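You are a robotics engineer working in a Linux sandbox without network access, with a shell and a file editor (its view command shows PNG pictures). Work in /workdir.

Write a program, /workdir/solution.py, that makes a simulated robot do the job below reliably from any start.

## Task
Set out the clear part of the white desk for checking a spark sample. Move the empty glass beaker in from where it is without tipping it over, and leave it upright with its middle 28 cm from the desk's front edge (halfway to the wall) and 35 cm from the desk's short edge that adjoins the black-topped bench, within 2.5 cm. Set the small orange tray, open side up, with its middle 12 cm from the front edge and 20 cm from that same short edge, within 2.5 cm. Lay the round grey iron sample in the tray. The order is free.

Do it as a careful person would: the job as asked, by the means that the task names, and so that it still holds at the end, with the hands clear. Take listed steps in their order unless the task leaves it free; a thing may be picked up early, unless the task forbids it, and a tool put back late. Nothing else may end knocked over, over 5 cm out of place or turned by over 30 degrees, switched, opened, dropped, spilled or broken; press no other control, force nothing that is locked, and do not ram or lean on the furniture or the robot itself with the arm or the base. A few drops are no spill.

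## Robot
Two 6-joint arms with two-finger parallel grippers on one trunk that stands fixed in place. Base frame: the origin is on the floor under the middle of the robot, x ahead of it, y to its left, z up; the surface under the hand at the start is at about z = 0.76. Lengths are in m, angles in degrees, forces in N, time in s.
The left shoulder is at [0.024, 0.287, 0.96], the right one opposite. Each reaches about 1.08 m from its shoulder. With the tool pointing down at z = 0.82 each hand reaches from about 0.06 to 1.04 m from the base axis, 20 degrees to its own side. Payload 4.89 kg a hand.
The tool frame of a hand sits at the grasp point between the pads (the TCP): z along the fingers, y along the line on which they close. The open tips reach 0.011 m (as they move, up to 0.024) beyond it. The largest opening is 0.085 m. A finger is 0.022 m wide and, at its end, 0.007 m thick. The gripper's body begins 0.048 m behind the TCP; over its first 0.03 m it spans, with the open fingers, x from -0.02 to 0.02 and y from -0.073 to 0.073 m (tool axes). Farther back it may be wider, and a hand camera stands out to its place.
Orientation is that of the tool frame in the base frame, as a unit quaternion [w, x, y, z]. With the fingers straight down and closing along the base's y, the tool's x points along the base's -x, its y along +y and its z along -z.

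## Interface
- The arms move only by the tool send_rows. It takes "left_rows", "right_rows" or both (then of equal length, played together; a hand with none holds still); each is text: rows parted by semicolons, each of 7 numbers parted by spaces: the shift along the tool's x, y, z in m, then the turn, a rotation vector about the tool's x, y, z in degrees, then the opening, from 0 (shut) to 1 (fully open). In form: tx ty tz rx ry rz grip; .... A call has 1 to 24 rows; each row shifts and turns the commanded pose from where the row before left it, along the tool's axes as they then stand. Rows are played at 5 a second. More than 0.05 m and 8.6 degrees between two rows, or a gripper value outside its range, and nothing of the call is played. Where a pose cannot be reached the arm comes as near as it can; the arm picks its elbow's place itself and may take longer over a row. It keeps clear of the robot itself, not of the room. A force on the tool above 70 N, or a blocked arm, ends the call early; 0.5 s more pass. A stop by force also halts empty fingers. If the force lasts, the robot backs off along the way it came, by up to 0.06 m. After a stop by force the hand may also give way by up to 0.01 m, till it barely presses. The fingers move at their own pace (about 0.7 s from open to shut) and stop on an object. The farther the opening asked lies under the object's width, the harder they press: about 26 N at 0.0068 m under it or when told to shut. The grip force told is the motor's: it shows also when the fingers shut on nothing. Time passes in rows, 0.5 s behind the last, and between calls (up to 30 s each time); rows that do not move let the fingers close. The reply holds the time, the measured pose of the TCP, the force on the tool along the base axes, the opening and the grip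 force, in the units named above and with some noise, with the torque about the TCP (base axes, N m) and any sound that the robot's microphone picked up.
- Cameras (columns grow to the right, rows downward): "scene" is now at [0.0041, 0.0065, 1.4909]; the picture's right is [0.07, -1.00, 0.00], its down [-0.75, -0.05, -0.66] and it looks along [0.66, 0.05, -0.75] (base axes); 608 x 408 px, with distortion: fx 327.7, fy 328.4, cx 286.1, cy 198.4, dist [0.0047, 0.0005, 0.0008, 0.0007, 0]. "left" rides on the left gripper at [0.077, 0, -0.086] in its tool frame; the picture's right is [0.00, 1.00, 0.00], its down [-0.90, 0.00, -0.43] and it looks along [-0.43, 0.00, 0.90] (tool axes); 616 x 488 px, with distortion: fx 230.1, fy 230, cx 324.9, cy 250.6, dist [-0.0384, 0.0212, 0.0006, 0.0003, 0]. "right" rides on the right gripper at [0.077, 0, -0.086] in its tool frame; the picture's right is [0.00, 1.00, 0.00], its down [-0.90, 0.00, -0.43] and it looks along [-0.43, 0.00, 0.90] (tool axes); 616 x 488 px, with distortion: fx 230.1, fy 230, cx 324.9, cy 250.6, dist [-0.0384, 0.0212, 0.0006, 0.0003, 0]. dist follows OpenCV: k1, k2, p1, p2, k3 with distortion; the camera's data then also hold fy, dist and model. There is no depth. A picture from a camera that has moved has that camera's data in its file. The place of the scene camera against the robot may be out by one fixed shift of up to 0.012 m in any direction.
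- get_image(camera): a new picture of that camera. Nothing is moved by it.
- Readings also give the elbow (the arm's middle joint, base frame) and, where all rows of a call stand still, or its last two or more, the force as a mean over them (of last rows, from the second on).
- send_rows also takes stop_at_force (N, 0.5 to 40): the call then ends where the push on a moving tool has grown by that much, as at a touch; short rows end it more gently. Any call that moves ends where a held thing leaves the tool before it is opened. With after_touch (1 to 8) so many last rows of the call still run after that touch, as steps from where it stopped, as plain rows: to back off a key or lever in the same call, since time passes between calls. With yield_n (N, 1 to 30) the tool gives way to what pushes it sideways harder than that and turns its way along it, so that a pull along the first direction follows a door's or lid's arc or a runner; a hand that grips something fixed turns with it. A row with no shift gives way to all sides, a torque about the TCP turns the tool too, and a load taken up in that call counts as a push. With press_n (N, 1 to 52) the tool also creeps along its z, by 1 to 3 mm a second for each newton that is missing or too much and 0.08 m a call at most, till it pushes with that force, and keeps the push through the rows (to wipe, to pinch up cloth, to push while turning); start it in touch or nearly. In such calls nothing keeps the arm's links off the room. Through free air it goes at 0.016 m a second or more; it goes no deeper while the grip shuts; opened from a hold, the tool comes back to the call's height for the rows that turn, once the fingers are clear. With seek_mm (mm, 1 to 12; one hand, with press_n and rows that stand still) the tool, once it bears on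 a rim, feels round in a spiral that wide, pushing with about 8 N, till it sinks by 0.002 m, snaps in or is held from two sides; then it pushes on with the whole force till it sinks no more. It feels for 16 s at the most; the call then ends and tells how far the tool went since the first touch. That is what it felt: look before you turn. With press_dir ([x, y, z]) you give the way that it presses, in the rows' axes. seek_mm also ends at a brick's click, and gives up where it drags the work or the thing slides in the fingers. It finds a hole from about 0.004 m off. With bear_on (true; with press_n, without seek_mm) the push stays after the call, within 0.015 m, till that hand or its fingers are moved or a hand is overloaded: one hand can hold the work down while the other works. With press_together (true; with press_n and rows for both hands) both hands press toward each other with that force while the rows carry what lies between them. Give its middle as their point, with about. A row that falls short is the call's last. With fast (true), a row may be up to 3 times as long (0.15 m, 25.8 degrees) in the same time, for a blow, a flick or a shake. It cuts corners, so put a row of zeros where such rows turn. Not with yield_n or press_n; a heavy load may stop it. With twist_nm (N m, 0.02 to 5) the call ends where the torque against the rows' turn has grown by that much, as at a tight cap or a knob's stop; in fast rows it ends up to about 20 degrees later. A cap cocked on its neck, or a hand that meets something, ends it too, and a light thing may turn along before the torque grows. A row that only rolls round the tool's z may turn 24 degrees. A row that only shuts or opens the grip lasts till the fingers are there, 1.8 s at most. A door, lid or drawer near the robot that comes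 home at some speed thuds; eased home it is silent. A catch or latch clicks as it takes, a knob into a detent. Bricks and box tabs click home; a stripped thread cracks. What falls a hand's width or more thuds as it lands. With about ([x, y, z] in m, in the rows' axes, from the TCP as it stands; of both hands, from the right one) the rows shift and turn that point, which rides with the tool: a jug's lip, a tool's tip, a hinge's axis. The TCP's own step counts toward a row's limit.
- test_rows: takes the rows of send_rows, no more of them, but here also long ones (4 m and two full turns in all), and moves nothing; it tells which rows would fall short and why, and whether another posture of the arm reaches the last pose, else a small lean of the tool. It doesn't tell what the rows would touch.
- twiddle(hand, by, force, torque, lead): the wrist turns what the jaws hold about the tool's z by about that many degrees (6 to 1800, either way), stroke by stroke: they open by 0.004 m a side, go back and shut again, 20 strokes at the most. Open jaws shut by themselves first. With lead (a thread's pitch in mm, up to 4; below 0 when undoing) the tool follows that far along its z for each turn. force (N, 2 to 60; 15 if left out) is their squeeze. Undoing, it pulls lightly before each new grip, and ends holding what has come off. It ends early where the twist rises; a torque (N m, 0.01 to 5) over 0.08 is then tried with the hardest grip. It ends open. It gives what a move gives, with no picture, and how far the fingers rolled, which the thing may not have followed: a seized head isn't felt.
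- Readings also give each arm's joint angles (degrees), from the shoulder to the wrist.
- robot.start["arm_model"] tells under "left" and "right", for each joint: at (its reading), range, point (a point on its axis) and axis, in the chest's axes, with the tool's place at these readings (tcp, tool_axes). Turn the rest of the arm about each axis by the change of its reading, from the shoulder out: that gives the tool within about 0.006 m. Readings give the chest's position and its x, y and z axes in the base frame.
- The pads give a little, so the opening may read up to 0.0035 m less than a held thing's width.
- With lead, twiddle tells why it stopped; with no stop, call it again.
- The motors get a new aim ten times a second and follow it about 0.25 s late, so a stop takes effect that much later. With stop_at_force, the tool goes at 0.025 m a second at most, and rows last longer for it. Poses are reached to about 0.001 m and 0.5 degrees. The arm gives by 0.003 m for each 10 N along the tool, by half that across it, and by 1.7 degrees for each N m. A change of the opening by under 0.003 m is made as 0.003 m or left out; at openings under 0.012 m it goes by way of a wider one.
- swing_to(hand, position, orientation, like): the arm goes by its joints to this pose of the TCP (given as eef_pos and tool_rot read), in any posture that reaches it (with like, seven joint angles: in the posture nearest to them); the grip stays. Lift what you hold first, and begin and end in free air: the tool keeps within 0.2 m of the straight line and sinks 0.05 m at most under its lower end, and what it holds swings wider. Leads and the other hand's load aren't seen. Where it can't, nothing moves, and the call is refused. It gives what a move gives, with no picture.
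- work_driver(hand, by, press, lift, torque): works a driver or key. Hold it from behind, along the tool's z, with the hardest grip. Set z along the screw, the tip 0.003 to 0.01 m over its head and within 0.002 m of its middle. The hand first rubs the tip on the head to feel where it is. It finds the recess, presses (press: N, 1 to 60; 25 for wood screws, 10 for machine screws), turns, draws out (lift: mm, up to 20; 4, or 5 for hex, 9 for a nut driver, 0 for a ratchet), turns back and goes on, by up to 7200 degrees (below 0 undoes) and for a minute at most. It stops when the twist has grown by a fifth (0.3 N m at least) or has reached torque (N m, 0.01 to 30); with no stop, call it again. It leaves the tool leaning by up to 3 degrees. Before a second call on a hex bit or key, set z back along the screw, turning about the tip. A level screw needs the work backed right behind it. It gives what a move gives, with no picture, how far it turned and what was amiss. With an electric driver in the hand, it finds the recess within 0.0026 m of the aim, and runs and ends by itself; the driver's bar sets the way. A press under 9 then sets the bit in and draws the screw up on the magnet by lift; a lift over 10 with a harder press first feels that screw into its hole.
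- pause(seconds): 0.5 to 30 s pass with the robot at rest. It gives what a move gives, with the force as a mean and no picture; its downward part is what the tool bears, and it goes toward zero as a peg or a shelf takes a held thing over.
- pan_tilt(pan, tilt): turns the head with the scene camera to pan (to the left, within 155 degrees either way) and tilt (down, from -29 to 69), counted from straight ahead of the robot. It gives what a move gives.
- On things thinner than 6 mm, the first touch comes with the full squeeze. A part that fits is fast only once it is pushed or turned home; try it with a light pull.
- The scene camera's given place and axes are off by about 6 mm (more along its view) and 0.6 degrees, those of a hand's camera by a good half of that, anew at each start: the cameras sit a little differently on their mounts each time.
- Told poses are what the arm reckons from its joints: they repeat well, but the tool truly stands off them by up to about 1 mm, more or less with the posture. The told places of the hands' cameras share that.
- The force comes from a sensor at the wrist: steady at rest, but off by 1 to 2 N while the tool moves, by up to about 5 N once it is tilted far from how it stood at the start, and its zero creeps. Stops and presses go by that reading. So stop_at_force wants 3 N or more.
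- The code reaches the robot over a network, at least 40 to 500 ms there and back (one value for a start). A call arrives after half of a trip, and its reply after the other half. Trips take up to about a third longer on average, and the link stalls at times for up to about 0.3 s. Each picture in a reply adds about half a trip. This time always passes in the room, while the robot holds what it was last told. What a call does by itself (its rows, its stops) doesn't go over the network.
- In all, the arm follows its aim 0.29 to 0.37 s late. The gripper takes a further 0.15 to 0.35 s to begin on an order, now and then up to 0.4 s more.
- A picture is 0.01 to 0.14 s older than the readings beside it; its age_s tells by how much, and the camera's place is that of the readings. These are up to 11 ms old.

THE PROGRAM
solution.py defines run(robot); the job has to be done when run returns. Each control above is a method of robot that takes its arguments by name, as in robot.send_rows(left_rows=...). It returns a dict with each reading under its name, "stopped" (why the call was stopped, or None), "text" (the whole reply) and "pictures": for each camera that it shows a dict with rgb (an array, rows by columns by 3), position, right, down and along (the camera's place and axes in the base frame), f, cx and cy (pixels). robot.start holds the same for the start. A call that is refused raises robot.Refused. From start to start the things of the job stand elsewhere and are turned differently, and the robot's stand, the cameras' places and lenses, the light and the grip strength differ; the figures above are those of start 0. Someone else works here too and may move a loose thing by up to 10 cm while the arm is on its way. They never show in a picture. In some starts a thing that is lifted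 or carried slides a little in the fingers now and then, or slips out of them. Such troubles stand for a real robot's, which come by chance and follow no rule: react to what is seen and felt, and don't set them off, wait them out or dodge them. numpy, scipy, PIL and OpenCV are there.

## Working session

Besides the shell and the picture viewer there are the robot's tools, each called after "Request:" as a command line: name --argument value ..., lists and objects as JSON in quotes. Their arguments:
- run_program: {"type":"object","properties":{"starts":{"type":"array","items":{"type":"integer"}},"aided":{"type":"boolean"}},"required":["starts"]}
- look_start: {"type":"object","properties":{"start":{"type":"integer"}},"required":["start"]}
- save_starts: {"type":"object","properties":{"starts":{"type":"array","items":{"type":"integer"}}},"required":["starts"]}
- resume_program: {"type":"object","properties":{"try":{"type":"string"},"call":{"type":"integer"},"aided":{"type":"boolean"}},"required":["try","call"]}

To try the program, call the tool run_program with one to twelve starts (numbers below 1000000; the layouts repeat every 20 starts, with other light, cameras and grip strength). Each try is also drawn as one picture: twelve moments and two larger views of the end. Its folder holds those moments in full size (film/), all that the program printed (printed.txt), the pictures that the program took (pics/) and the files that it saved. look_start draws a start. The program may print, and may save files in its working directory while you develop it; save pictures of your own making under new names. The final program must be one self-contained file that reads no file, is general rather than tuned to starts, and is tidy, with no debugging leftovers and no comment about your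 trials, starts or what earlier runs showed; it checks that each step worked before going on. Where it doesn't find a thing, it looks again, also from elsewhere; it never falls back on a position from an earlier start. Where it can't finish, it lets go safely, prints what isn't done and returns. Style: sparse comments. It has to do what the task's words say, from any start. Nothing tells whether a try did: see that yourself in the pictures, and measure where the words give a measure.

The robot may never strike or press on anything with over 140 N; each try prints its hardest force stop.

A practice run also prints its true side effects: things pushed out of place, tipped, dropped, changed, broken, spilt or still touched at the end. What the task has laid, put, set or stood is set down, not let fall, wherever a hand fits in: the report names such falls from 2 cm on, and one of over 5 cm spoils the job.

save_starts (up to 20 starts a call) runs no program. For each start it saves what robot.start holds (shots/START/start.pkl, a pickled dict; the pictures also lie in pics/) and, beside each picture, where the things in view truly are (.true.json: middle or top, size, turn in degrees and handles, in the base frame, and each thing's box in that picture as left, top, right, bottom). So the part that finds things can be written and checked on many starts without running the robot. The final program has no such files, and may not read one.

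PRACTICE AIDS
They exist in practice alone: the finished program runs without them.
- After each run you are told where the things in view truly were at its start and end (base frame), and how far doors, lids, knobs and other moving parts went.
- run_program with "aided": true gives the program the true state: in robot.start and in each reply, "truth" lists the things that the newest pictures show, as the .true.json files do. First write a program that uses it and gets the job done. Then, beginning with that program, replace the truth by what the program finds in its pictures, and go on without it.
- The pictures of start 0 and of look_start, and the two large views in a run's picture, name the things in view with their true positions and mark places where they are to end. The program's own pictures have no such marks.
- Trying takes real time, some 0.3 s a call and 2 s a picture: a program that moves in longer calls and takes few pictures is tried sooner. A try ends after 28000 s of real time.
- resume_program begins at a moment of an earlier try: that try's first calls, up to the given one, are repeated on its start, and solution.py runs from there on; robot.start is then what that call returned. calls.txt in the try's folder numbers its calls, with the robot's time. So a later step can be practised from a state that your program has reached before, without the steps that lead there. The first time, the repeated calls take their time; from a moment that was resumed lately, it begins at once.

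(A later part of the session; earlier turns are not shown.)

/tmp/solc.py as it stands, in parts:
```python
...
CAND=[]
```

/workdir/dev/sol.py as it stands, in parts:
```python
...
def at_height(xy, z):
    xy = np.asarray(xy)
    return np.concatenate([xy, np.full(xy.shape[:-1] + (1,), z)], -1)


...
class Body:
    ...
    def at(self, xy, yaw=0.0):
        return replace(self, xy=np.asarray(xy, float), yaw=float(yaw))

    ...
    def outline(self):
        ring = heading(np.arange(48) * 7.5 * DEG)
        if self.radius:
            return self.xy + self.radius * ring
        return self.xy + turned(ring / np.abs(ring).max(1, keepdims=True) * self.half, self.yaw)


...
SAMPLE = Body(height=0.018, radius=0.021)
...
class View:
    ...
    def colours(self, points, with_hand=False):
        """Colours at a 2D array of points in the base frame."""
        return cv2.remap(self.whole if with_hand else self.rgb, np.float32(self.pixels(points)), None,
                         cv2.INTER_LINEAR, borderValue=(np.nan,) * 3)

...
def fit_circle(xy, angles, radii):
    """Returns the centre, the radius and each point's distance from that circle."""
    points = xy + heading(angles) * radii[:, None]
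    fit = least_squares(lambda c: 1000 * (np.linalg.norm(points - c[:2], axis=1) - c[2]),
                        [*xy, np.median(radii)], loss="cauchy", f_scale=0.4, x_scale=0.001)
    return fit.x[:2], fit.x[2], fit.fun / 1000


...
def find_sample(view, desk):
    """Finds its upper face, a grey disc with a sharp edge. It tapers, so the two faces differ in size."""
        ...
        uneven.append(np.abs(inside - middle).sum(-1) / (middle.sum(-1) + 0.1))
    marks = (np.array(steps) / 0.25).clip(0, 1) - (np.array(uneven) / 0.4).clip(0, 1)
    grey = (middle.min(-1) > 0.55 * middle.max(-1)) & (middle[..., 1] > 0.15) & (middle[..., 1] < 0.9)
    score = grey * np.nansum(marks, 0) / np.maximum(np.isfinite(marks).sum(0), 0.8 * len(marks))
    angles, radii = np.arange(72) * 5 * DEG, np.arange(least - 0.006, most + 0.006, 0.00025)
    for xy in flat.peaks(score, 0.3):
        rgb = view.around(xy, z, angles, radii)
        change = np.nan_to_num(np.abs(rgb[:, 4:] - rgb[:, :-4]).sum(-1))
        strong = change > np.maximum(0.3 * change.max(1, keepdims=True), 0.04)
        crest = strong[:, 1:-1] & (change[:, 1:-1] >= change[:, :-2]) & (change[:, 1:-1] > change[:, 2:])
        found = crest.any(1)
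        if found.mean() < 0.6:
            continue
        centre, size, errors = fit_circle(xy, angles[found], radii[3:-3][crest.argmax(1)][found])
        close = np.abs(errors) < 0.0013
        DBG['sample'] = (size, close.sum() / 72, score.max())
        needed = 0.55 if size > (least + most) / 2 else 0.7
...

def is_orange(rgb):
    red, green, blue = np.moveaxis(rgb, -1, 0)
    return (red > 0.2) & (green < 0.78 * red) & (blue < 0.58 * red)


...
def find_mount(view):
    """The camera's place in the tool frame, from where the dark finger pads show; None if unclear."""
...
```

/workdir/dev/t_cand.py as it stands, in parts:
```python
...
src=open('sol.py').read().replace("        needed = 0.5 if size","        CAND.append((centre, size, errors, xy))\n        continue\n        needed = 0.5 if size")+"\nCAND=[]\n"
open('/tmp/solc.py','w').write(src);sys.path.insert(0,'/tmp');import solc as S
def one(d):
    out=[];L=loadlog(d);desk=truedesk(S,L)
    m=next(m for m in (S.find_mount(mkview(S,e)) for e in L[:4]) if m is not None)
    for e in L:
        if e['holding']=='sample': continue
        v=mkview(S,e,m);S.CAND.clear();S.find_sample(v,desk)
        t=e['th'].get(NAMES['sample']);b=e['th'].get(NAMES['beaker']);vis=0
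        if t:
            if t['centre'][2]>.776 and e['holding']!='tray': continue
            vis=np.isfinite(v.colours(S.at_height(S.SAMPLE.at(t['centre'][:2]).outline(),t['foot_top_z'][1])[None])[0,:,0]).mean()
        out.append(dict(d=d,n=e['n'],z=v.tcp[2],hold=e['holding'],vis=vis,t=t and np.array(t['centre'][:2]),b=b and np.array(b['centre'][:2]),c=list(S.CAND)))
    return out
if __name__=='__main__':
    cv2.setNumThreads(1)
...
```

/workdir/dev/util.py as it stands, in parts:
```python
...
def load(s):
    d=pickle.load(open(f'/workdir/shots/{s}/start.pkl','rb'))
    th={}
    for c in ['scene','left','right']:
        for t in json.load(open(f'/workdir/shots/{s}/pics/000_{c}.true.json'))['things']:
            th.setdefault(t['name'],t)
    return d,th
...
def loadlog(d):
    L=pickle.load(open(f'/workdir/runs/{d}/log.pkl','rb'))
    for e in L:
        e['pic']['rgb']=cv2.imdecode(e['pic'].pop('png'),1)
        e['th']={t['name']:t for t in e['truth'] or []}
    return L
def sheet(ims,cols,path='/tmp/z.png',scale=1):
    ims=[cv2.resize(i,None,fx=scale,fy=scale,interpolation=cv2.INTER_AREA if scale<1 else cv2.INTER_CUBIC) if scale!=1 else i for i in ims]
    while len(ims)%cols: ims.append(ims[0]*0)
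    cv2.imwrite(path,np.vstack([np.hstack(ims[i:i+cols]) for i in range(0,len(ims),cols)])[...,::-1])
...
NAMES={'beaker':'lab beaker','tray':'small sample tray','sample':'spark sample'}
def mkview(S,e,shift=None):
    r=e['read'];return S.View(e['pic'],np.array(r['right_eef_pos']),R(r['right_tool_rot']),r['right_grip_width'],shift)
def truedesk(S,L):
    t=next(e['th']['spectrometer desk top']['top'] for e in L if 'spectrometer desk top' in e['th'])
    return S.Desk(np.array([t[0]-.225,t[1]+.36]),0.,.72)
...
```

Request:
run_program --starts '[100,101,102,103,104,105,106,107,108,109]'

```text
start 100: the program ran to its end; ended at 127 s after 68 calls; force stops 0; side effects: none; picture: runs/018_start100/film.png
truly, at the start (base frame, m): lab beaker middle [0.559, -0.265, 0.807], turned -169.0 degrees; spectrometer desk top top [0.72, -0.01, 0.76], turned -90.0 degrees; small sample tray middle [0.866, -0.041, 0.772], turned -90.0 degrees; spark sample middle [0.649, -0.155, 0.769], turned -151.0 degrees; keyboard middle [0.66, -0.59, 0.773], turned -87.0 degrees; bench cloth middle [0.513, 0.568, 0.901], its own corners [[0.4, 0.657, 0.901], [0.422, 0.461, 0.901], [0.619, 0.482, 0.901], [0.597, 0.678, 0.901]], 100% lying open; flat monitor middle [0.91, -0.65, 0.92], turned -93.0 degrees
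truly, at the end (base frame, m): lab beaker middle [0.764, -0.004, 0.807], turned -164.0 degrees; spectrometer desk top top [0.72, -0.01, 0.76], turned -90.0 degrees; small sample tray middle [0.612, 0.146, 0.772], turned -90.0 degrees; spark sample middle [0.613, 0.145, 0.773], turned -152.0 degrees; bench cloth middle [0.513, 0.568, 0.901], its own corners [[0.4, 0.657, 0.901], [0.422, 0.461, 0.901], [0.619, 0.482, 0.901], [0.597, 0.678, 0.901]], 100% lying open
Done: beaker and tray stand at their places and the sample lies in the tray.

start 101: the program ran to its end; ended at 170 s after 77 calls; force stops 0; side effects: none; picture: runs/018_start101/film.png
truly, at the start (base frame, m): lab beaker middle [0.566, -0.255, 0.807], turned 16.0 degrees; spectrometer desk top top [0.72, -0.01, 0.76], turned -90.0 degrees; small sample tray middle [0.816, -0.131, 0.772], turned -90.0 degrees; spark sample middle [0.53, -0.17, 0.769], turned -176.0 degrees; keyboard middle [0.66, -0.59, 0.773], turned -87.0 degrees; flat monitor middle [0.91, -0.65, 0.92], turned -93.0 degrees
truly, at the end (base frame, m): lab beaker middle [0.768, -0.004, 0.807], turned 15.0 degrees; spectrometer desk top top [0.72, -0.01, 0.76], turned -90.0 degrees; small sample tray middle [0.611, 0.148, 0.772], turned -90.0 degrees; spark sample middle [0.612, 0.148, 0.773], turned -176.0 degrees; bench cloth middle [0.513, 0.568, 0.901], its own corners [[0.4, 0.657, 0.901], [0.421, 0.461, 0.901], [0.619, 0.482, 0.901], [0.597, 0.678, 0.901]], 100% lying open; metallurgical microscope photo button middle [0.484, 0.798, 0.946], slid to -0.0 (shut 0.0, open 0.004)
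truly, parts that move: focus knob turns from 0 (shut) to 270 (open) degrees: 0 at the start, 0 to 0 on the way, 0 at the end; metallurgical microscope photo button slides from 0 (shut) to 4 (open) mm: -0 at the start, -0 to -0 on the way, -0 at the end
Done: beaker and tray stand at their places and the sample lies in the tray.

start 102: the program ran to its end; ended at 127 s after 66 calls; force stops 0; side effects: none; picture: runs/018_start102/film.png
truly, at the start (base frame, m): lab beaker middle [0.604, -0.313, 0.807], turned -10.0 degrees; spectrometer desk top top [0.77, -0.06, 0.76], turned -90.0 degrees; small sample tray middle [0.862, -0.276, 0.772], turned -90.0 degrees; spark sample middle [0.696, -0.188, 0.769], turned 141.0 degrees; keyboard middle [0.71, -0.64, 0.773], turned -87.0 degrees; bench cloth middle [0.563, 0.518, 0.901], its own corners [[0.45, 0.607, 0.901], [0.472, 0.411, 0.901], [0.669, 0.432, 0.901], [0.647, 0.628, 0.901]], 100% lying open
truly, at the end (base frame, m): lab beaker middle [0.819, -0.054, 0.807], turned -10.0 degrees; spectrometer desk top top [0.77, -0.06, 0.76], turned -90.0 degrees; small sample tray middle [0.661, 0.098, 0.772], turned -89.0 degrees; spark sample middle [0.663, 0.097, 0.773], turned 141.0 degrees; bench cloth middle [0.563, 0.518, 0.901], its own corners [[0.45, 0.607, 0.901], [0.472, 0.411, 0.901], [0.669, 0.432, 0.901], [0.647, 0.628, 0.901]], 100% lying open
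Done: beaker and tray stand at their places and the sample lies in the tray.

start 103: the program ran to its end; ended at 136 s after 69 calls; force stops 0; side effects: none; picture: runs/018_start103/film.png
truly, at the start (base frame, m): lab beaker middle [0.723, -0.185, 0.807], turned 137.0 degrees; spectrometer desk top top [0.72, -0.01, 0.76], turned -90.0 degrees; small sample tray middle [0.831, -0.19, 0.772], turned -90.0 degrees; spark sample middle [0.605, -0.173, 0.769], turned 176.0 degrees; keyboard middle [0.66, -0.59, 0.773], turned -87.0 degrees; flat monitor middle [0.91, -0.65, 0.92], turned -93.0 degrees; bench cloth middle [0.513, 0.568, 0.901], its own corners [[0.4, 0.657, 0.901], [0.421, 0.461, 0.901], [0.619, 0.482, 0.901], [0.597, 0.678, 0.901]], 100% lying open
truly, at the end (base frame, m): lab beaker middle [0.765, -0.006, 0.807], turned 142.0 degrees; spectrometer desk top top [0.72, -0.01, 0.76], turned -90.0 degrees; small sample tray middle [0.608, 0.147, 0.772], turned -90.0 degrees; spark sample middle [0.61, 0.147, 0.773], turned 175.0 degrees; bench cloth middle [0.513, 0.568, 0.901], its own corners [[0.4, 0.657, 0.901], [0.421, 0.461, 0.901], [0.619, 0.482, 0.901], [0.597, 0.678, 0.901]], 100% lying open
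Done: beaker and tray stand at their places and the sample lies in the tray.

start 104: the program ran to its end; ended at 151 s after 83 calls; force stops 0; side effects: none; picture: runs/018_start104/film.png
truly, at the start (base frame, m): lab beaker middle [0.673, -0.081, 0.807], turned -153.0 degrees; spectrometer desk top top [0.72, -0.01, 0.76], turned -90.0 degrees; small sample tray middle [0.804, -0.197, 0.772], turned -90.0 degrees; spark sample middle [0.531, -0.101, 0.769], turned -106.0 degrees; bench cloth middle [0.513, 0.568, 0.901], its own corners [[0.4, 0.657, 0.901], [0.421, 0.461, 0.901], [0.619, 0.482, 0.901], [0.597, 0.678, 0.901]], 100% lying open
truly, at the end (base frame, m): lab beaker middle [0.772, 0.004, 0.807], turned -153.0 degrees; spectrometer desk top top [0.72, -0.01, 0.76], turned -90.0 degrees; small sample tray middle [0.61, 0.151, 0.772], turned -90.0 degrees; spark sample middle [0.61, 0.151, 0.773], turned -104.0 degrees; bench cloth middle [0.513, 0.568, 0.901], its own corners [[0.4, 0.657, 0.901], [0.421, 0.461, 0.901], [0.619, 0.482, 0.901], [0.597, 0.678, 0.901]], 100% lying open
Trying again: stopped in row 16 (right hand): the held thing left the tool; the commanded pose is now the measured one.
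Trying again: the tray is not where it was.
Done: beaker and tray stand at their places and the sample lies in the tray.

start 105: the program ran to its end; ended at 139 s after 71 calls; force stops 0; side effects: none; picture: runs/018_start105/film.png
truly, at the start (base frame, m): lab beaker middle [0.693, -0.257, 0.807], turned 98.0 degrees; spectrometer desk top top [0.72, -0.01, 0.76], turned -90.0 degrees; small sample tray middle [0.881, -0.009, 0.772], turned -90.0 degrees; spark sample middle [0.649, -0.153, 0.769], turned 100.0 degrees; keyboard middle [0.66, -0.59, 0.773], turned -87.0 degrees; bench cloth middle [0.513, 0.568, 0.901], its own corners [[0.4, 0.657, 0.901], [0.421, 0.461, 0.901], [0.619, 0.482, 0.901], [0.597, 0.678, 0.901]], 100% lying open
truly, at the end (base frame, m): lab beaker middle [0.771, -0.001, 0.807], turned 98.0 degrees; spectrometer desk top top [0.72, -0.01, 0.76], turned -90.0 degrees; small sample tray middle [0.611, 0.149, 0.772], turned -90.0 degrees; spark sample middle [0.611, 0.149, 0.773], turned 117.0 degrees; bench cloth middle [0.513, 0.568, 0.901], its own corners [[0.4, 0.657, 0.901], [0.421, 0.461, 0.901], [0.619, 0.482, 0.901], [0.597, 0.678, 0.901]], 100% lying open; metallurgical microscope power switch middle [0.485, 0.75, 0.941], turned to -0.0 degrees (shut 0.0, open 24.0)
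truly, parts that move: focus knob turns from 0 (shut) to 270 (open) degrees: 0 at the start, 0 to 0 on the way, 0 at the end; metallurgical microscope power switch turns from 0 (shut) to 24 (open) degrees: -0 at the start, -0 to -0 on the way, -0 at the end
Trying again: the sample is not where it was.
Trying again: the sample is not where it was.
Done: beaker and tray stand at their places and the sample lies in the tray.

start 106: the program ran to its end; ended at 257 s after 129 calls; force stops 0; side effects: none; picture: runs/018_start106/film.png
truly, at the start (base frame, m): lab beaker middle [0.689, -0.279, 0.807], turned 51.0 degrees; spectrometer desk top top [0.77, -0.06, 0.76], turned -90.0 degrees; small sample tray middle [0.908, -0.192, 0.772], turned -90.0 degrees; spark sample middle [0.722, -0.074, 0.769], turned -27.0 degrees; bench cloth middle [0.563, 0.518, 0.901], its own corners [[0.45, 0.607, 0.901], [0.471, 0.411, 0.901], [0.669, 0.432, 0.901], [0.647, 0.628, 0.901]], 100% lying open
truly, at the end (base frame, m): lab beaker middle [0.818, -0.049, 0.807], turned 53.0 degrees; spectrometer desk top top [0.77, -0.06, 0.76], turned -90.0 degrees; small sample tray middle [0.661, 0.101, 0.772], turned -90.0 degrees; spark sample middle [0.662, 0.102, 0.773], turned -27.0 degrees; bench cloth middle [0.563, 0.518, 0.901], its own corners [[0.45, 0.607, 0.901], [0.471, 0.411, 0.901], [0.669, 0.432, 0.901], [0.647, 0.628, 0.901]], 100% lying open
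Trying again: the tray is not where it was.
Trying again: stopped in row 3 (right hand): the held thing left the tool; the commanded pose is now the measured one.
Trying again: stopped in row 5 (right hand): the held thing left the tool; the commanded pose is now the measured one.
Trying again: stopped in row 7 (right hand): the held thing left the tool; the commanded pose is now the measured one.
Done: beaker and tray stand at their places and the sample lies in the tray.

start 107: the program ran to its end; ended at 127 s after 64 calls; force stops 0; side effects: none; picture: runs/018_start107/film.png
truly, at the start (base frame, m): lab beaker middle [0.746, -0.214, 0.807], turned -106.0 degrees; spectrometer desk top top [0.67, -0.06, 0.76], turned -90.0 degrees; small sample tray middle [0.848, -0.252, 0.772], turned -90.0 degrees; spark sample middle [0.54, -0.167, 0.769], turned -59.0 degrees
truly, at the end (base frame, m): lab beaker middle [0.717, -0.053, 0.807], turned -106.0 degrees; spectrometer desk top top [0.67, -0.06, 0.76], turned -90.0 degrees; small sample tray middle [0.559, 0.099, 0.772], turned -90.0 degrees; spark sample middle [0.56, 0.098, 0.773], turned -59.0 degrees; bench cloth middle [0.463, 0.518, 0.901], its own corners [[0.35, 0.607, 0.901], [0.371, 0.411, 0.901], [0.569, 0.432, 0.901], [0.547, 0.628, 0.901]], 100% lying open; focus knob middle [0.51, 0.66, 0.948], turned to 0.0 degrees (shut 0.0, open 270.0); metallurgical microscope power switch middle [0.435, 0.7, 0.941], turned to -0.0 degrees (shut 0.0, open 24.0); metallurgical microscope photo button middle [0.434, 0.748, 0.946], slid to -0.0 (shut 0.0, open 0.004); microscope lamp knob middle [0.429, 0.81, 0.94], turned to 0.0 degrees (shut 0.0, open 120.0); objective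 turret middle [0.667, 0.758, 1.017], turned to 0.0 degrees (shut 0.0, open 120.0)
truly, parts that move: dishes drawer slides from 0 (shut) to 440 (open) mm: 0 at the start, 0 to 0 on the way, 0 at the end; focus knob turns from 0 (shut) to 270 (open) degrees: 0 at the start, 0 to 0 on the way, 0 at the end; metallurgical microscope power switch turns from 0 (shut) to 24 (open) degrees: -0 at the start, -0 to -0 on the way, -0 at the end; metallurgical microscope photo button slides from 0 (shut) to 4 (open) mm: -0 at the start, -0 to -0 on the way, -0 at the end; microscope lamp knob turns from 0 (shut) to 120 (open) degrees: 0 at the start, 0 to 0 on the way, 0 at the end; objective turret turns from 0 (shut) to 120 (open) degrees: 0 at the start, 0 to 0 on the way, 0 at the end
Done: beaker and tray stand at their places and the sample lies in the tray.

start 108: the program ran to its end; ended at 168 s after 87 calls; force stops 0; side effects: none; picture: runs/018_start108/film.png
truly, at the start (base frame, m): lab beaker middle [0.56, -0.27, 0.807], turned 50.0 degrees; spectrometer desk top top [0.72, -0.01, 0.76], turned -90.0 degrees; small sample tray middle [0.908, -0.135, 0.772], turned -90.0 degrees; spark sample middle [0.585, -0.101, 0.769], turned -96.0 degrees; bench cloth middle [0.513, 0.568, 0.901], its own corners [[0.4, 0.657, 0.901], [0.422, 0.461, 0.901], [0.619, 0.482, 0.901], [0.597, 0.678, 0.901]], 100% lying open
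truly, at the end (base frame, m): lab beaker middle [0.77, 0.0, 0.807], turned 51.0 degrees; spectrometer desk top top [0.72, -0.01, 0.76], turned -90.0 degrees; small sample tray middle [0.609, 0.148, 0.772], turned -90.0 degrees; spark sample middle [0.609, 0.148, 0.773], turned -95.0 degrees; bench cloth middle [0.513, 0.568, 0.901], its own corners [[0.4, 0.657, 0.901], [0.422, 0.461, 0.901], [0.619, 0.482, 0.901], [0.597, 0.678, 0.901]], 100% lying open
Trying again: the tray is not seen under the hand.
Done: beaker and tray stand at their places and the sample lies in the tray.

start 109: the program ran to its end; ended at 180 s after 83 calls; force stops 0; side effects: none; picture: runs/018_start109/film.png
truly, at the start (base frame, m): lab beaker middle [0.573, -0.266, 0.807], turned -154.0 degrees; spectrometer desk top top [0.67, -0.01, 0.76], turned -90.0 degrees; small sample tray middle [0.844, -0.175, 0.772], turned -90.0 degrees; spark sample middle [0.511, -0.103, 0.769], turned 11.0 degrees; keyboard middle [0.61, -0.59, 0.773], turned -87.0 degrees; bench cloth middle [0.463, 0.568, 0.901], its own corners [[0.35, 0.657, 0.901], [0.371, 0.461, 0.901], [0.569, 0.482, 0.901], [0.547, 0.678, 0.901]], 100% lying open; flat monitor middle [0.86, -0.65, 0.92], turned -93.0 degrees
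truly, at the end (base frame, m): lab beaker middle [0.72, -0.002, 0.807], turned -154.0 degrees; spectrometer desk top top [0.67, -0.01, 0.76], turned -90.0 degrees; small sample tray middle [0.56, 0.144, 0.772], turned -90.0 degrees; spark sample middle [0.562, 0.144, 0.773], turned 26.0 degrees; bench cloth middle [0.463, 0.568, 0.901], its own corners [[0.35, 0.657, 0.901], [0.371, 0.461, 0.901], [0.569, 0.482, 0.901], [0.547, 0.678, 0.901]], 100% lying open; focus knob middle [0.51, 0.71, 0.948], turned to 0.0 degrees (shut 0.0, open 270.0); metallurgical microscope power switch middle [0.435, 0.75, 0.941], turned to -0.0 degrees (shut 0.0, open 24.0); metallurgical microscope photo button middle [0.434, 0.798, 0.946], slid to -0.0 (shut 0.0, open 0.004); microscope lamp knob middle [0.429, 0.86, 0.94], turned to 0.0 degrees (shut 0.0, open 120.0)
truly, parts that move: focus knob turns from 0 (shut) to 270 (open) degrees: 0 at the start, 0 to 0 on the way, 0 at the end; dishes drawer slides from 0 (shut) to 440 (open) mm: 0 at the start, 0 to 0 on the way, 0 at the end; metallurgical microscope power switch turns from 0 (shut) to 24 (open) degrees: -0 at the start, -0 to -0 on the way, -0 at the end; metallurgical microscope photo button slides from 0 (shut) to 4 (open) mm: -0 at the start, -0 to -0 on the way, -0 at the end; microscope lamp knob turns from 0 (shut) to 120 (open) degrees: 0 at the start, 0 to 0 on the way, 0 at the end
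Trying again: the tray is not seen under the hand.
Trying again: the sample is not seen under the hand.
Done: beaker and tray stand at their places and the sample lies in the tray.
```

```bash
cd /workdir/runs; ls 018_start109 018_start109/pics | head -70 | tr '\n' ' '; echo; cut -c1-150 018_start109/calls.txt | sed -n 20,84p
```

```text
018_start109: calls.txt film film.png pics printed.txt solution.py  018_start109/pics: 000_left.json 000_left.png 000_right.json 000_right.png 000_scene.json 000_scene.png 006_right.json 006_right.png 009_right.json 009_right.png 011_right.json 011_right.png 013_right.json 013_right.png 017_right.json 017_right.png 019_right.json 019_right.png 023_right.json 023_right.png 029_right.json 029_right.png 036_right.json 036_right.png 039_right.json 039_right.png 041_right.json 041_right.png 045_right.json 045_right.png 048_right.json 048_right.png 050_right.json 050_right.png 053_right.json 053_right.png 055_right.json 055_right.png 059_right.json 059_right.png 068_right.json 068_right.png 075_right.json 075_right.png 077_right.json 077_right.png 079_right.json 079_right.png 084_right.json 084_right.png 086_right.json 086_right.png 089_right.json 089_right.png 092_right.json 092_right.png 097_right.json 097_right.png 106_right.json 106_right.png 
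20 35.7 s send_rows
21 41.4 s send_rows
22 46.3 s send_rows
23 46.5 s get_image
24 50.6 s send_rows
25 52.5 s send_rows
26 54.8 s send_rows
27 56.7 s send_rows
28 57.0 s get_image
29 63.2 s send_rows
30 63.5 s get_image
31 66.5 s send_rows
32 66.8 s get_image
33 69.5 s send_rows
34 73.6 s send_rows
35 73.9 s get_image
36 76.5 s send_rows
37 76.8 s get_image
38 80.8 s send_rows
39 81.1 s get_image
40 87.5 s send_rows
41 87.8 s get_image
42 90.6 s send_rows
43 90.9 s get_image
44 93.4 s send_rows
45 96.3 s send_rows
46 96.6 s get_image
47 100.1 s send_rows
48 101.6 s send_rows
49 107.3 s send_rows
50 113.0 s send_rows
51 116.1 s send_rows
52 116.4 s get_image
53 120.1 s send_rows
54 122.0 s send_rows
55 125.2 s send_rows
56 129.4 s send_rows
57 129.6 s get_image
58 132.7 s send_rows
59 132.9 s get_image
60 135.8 s send_rows
61 136.1 s get_image
62 138.8 s send_rows
63 140.7 s send_rows
64 142.3 s send_rows
65 142.5 s get_image
66 145.7 s send_rows
67 146.0 s get_image
68 148.7 s send_rows
69 149.0 s get_image
70 151.5 s send_rows
71 154.0 s send_rows
72 154.3 s get_image
73 157.1 s send_rows
74 158.7 s send_rows
75 164.5 s send_rows
76 164.8 s get_image
77 166.3 s send_rows
78 170.5 s send_rows
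79 172.8 s send_rows
80 175.7 s send_rows
81 177.6 s send_rows
82 179.8 s send_rows
83 180.1 s get_image
```

View /workdir/runs/018_start106/film.png

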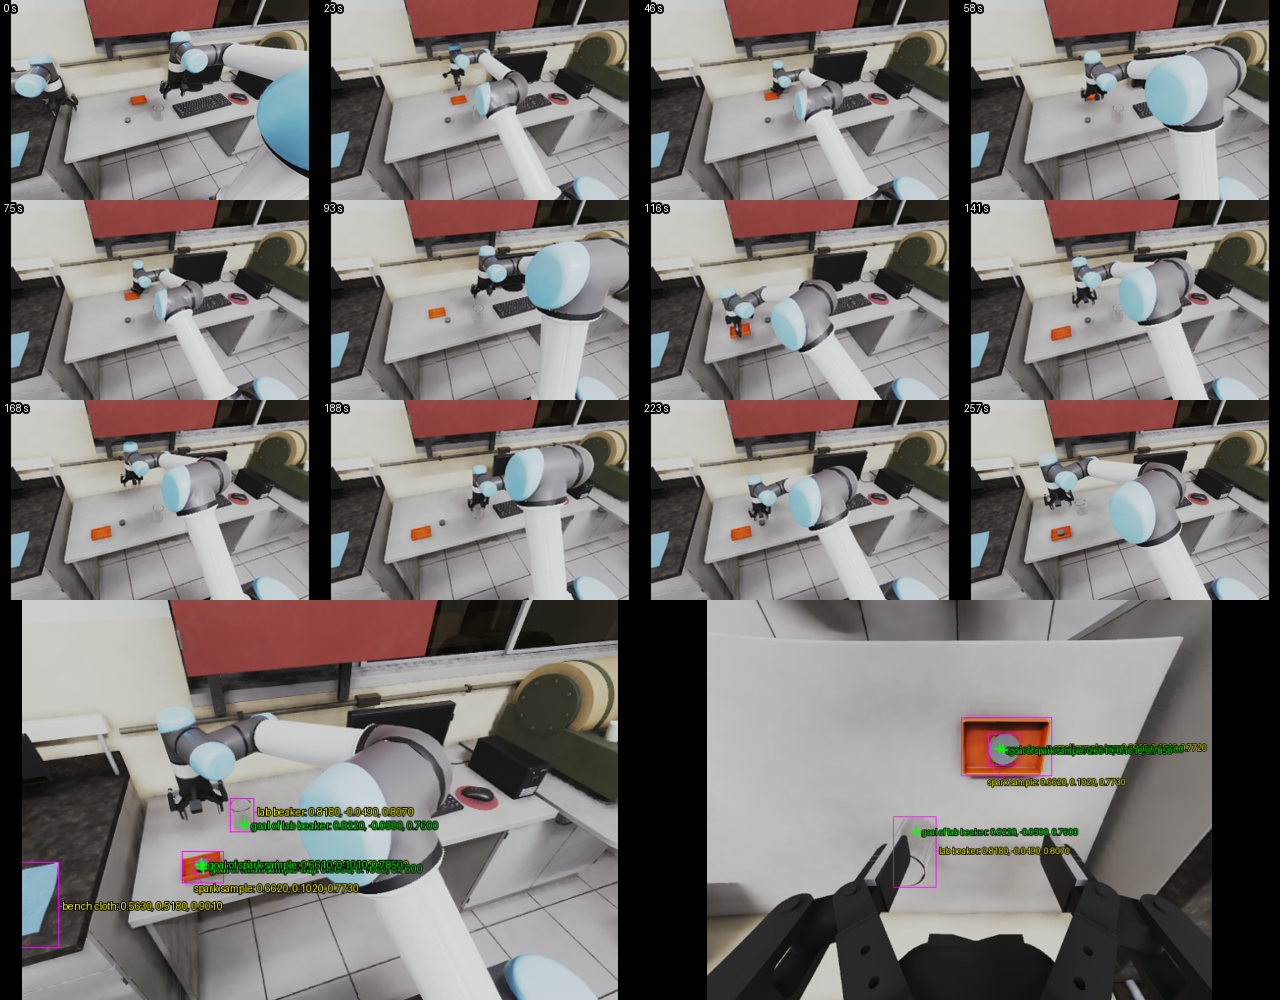

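```bash
cd /workdir/dev; cat > pv.py <<'E'
from util import *
import sys
ims=[]
for a in sys.argv[1:]:
    d,ns=a.split(':')
    calls=[int(l.split()[0]) for l in open(f'../runs/{d}/calls.txt') if 'get_image' in l and l[0].isdigit()]
    fs=sorted(glob.glob(f'../runs/{d}/pics/*_right.png'))[1:]
    for n in ns.split(','):
        im=cv2.imread(fs[calls.index(int(n))])[...,::-1].copy();cv2.putText(im,f'{d} call {n}',(5,18),0,.55,(0,0,255),1);ims.append(im)
sheet(ims,3,scale=.75)
E
awk '{printf "%s%s ",$1,($4=="get_image"?"P":"")}' ../runs/018_start108/calls.txt; python pv.py 018_start109:32,35,37,59,61,65
```

```text
1 2 3 4 5P 6 7P 8 9P 10 11P 12 13P 14 15P 16 17 18P 19 20P 21 22P 23 24P 25 26 27P 28 29 30 31 32 33P 34 35 36 37 38P 39 40P 41 42P 43 44P 45 46P 47 48 49P 50 51 52 53 54 55P 56 57 58 59 60 61P 62 63P 64 65P 66 67P 68 69P 70 71 72P 73 74 75 76P 77 78 79 80 81 82 83P 84 85P 86 87P 
```

View /tmp/z.png

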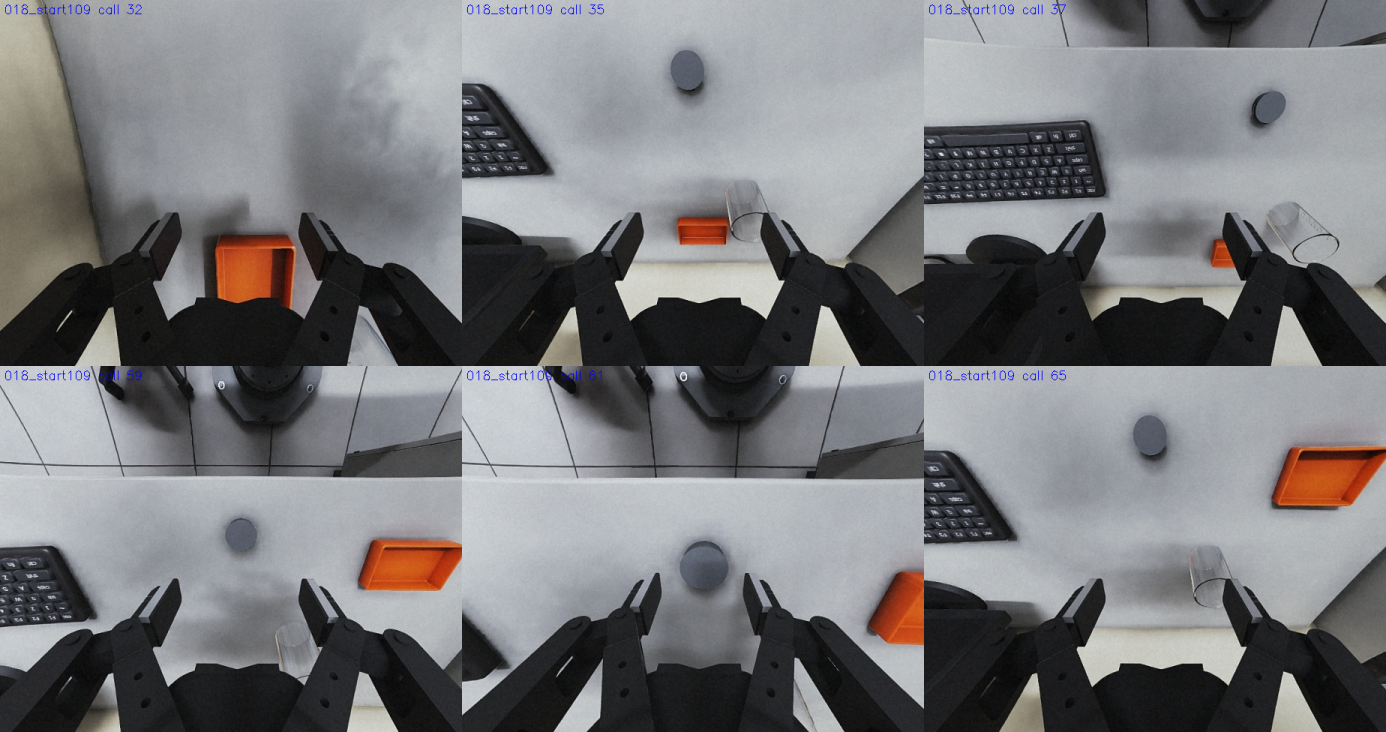

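```bash
cd /workdir/dev; cat > t_cand2.py <<'E'
from util import *
import sys
from multiprocessing import Pool
src=open('sol.py').read()
a=src.index("        strong = change > np.maximum(0.3 * change.max");b=src.index("def is_orange")
src=src[:a]+'''        for key in VAR:
            strong = change > np.maximum(key[0] * change.max(1, keepdims=True), key[1])
            crest = strong[:, 1:-1] & (change[:, 1:-1] >= change[:, :-2]) & (change[:, 1:-1] > change[:, 2:])
            found = crest.any(1)
            if found.mean() < 0.6:
                continue
            CAND.setdefault(key, []).append((*fit_circle(xy, angles[found], radii[3:-3][crest.argmax(1)][found]), xy))
    return None


'''+src[b:]+"\nCAND={}\nVAR=[(.3,.04),(.2,.04),(.12,.04),(.2,.06),(.1,.06),(.0,.08),(.2,.025)]\n"
open('/tmp/solc.py','w').write(src);sys.path.insert(0,'/tmp');import solc as S
def one(d):
    out=[];L=loadlog(d);desk=truedesk(S,L)
    m=next(m for m in (S.find_mount(mkview(S,e)) for e in L[:4]) if m is not None)
    for e in L:
        if e['holding']=='sample': continue
        v=mkview(S,e,m);S.CAND.clear();S.find_sample(v,desk)
        t=e['th'].get(NAMES['sample']);b=e['th'].get(NAMES['beaker']);vis=0
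        if t:
            if t['centre'][2]>.776 and e['holding']!='tray': continue
            vis=np.isfinite(v.colours(S.at_height(S.SAMPLE.at(t['centre'][:2]).outline(),t['foot_top_z'][1])[None])[0,:,0]).mean()
        out.append(dict(d=d,n=e['n'],z=v.tcp[2],hold=e['holding'],vis=vis,t=t and np.array(t['centre'][:2]),b=b and np.array(b['centre'][:2]),c=dict(S.CAND)))
    return out
if __name__=='__main__':
    cv2.setNumThreads(1)
    ds=sorted(os.path.basename(x) for p in sys.argv[1:] for x in glob.glob('../runs/'+p))
    pickle.dump(sum(Pool(2).map(one,ds,1),[]),open('/tmp/cand2.pkl','wb'))
E
time python t_cand2.py '00[6-9]_*' '01[0-7]_*'
cat > t_rule2.py <<'E'
import pickle,numpy as np
R=pickle.load(open('/tmp/cand2.pkl','rb'))
for key in [(.3,.04),(.2,.04),(.12,.04),(.2,.06),(.1,.06),(.0,.08),(.2,.025)]:
    ok=miss=ghost=0;F=[];L=[]
    for r in R:
        c=None
        for centre,size,errors,xy in r['c'].get(key,[]):
            sh=(np.abs(errors)<.0013).sum()/72
            if .0175<size<.023 and sh>(.55 if size>.01975 else .7): c=centre;break
        if r['t'] is not None and r['vis']>.9 and r['z']>.81:
            L.append(max([(np.abs(e)<.0013).sum()/72 for c_,s,e,_ in r['c'].get(key,[]) if np.linalg.norm(c_-r['t'])<.009]+[0]))
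        if c is None: miss+=r['vis']>.9 and r['z']>.81
        elif r['t'] is not None and np.linalg.norm(c-r['t'])<.009: ok+=1
        elif r['b'] is not None and np.linalg.norm(c-r['b'])<.045: ghost+=1
        else: F.append((r['d'],r['n']))
    print(key,'ok',ok,'miss',miss,'ghost',ghost,'false',F,np.round(sorted(L)[:8],2),np.round(np.percentile(L,[2,10,50]),2))
E
python t_rule2.py
```

```text
(0.3, 0.04) ok 923 miss 1 ghost 4 false [] [0.44 0.61 0.62 0.65 0.67 0.68 0.68 0.69] [0.74 0.86 0.96]
(0.2, 0.04) ok 911 miss 3 ghost 2 false [] [0.42 0.46 0.46 0.61 0.61 0.62 0.64 0.65] [0.72 0.85 0.96]
(0.12, 0.04) ok 894 miss 11 ghost 1 false [] [0.35 0.44 0.44 0.49 0.49 0.5  0.51 0.53] [0.65 0.81 0.96]
(0.2, 0.06) ok 933 miss 3 ghost 2 false [] [0.46 0.47 0.58 0.65 0.67 0.67 0.69 0.69] [0.74 0.86 0.96]
(0.1, 0.06) ok 929 miss 3 ghost 0 false [] [0.46 0.47 0.58 0.58 0.65 0.65 0.67 0.67] [0.74 0.85 0.96]
(0.0, 0.08) ok 935 miss 3 ghost 2 false [] [0.38 0.51 0.54 0.6  0.61 0.67 0.68 0.68] [0.74 0.82 0.96]
(0.2, 0.025) ok 890 miss 11 ghost 3 false [] [0.42 0.42 0.43 0.44 0.47 0.47 0.49 0.49] [0.62 0.79 0.96]
real	6m40.130s
user	12m15.784s
sys	0m22.706s
```

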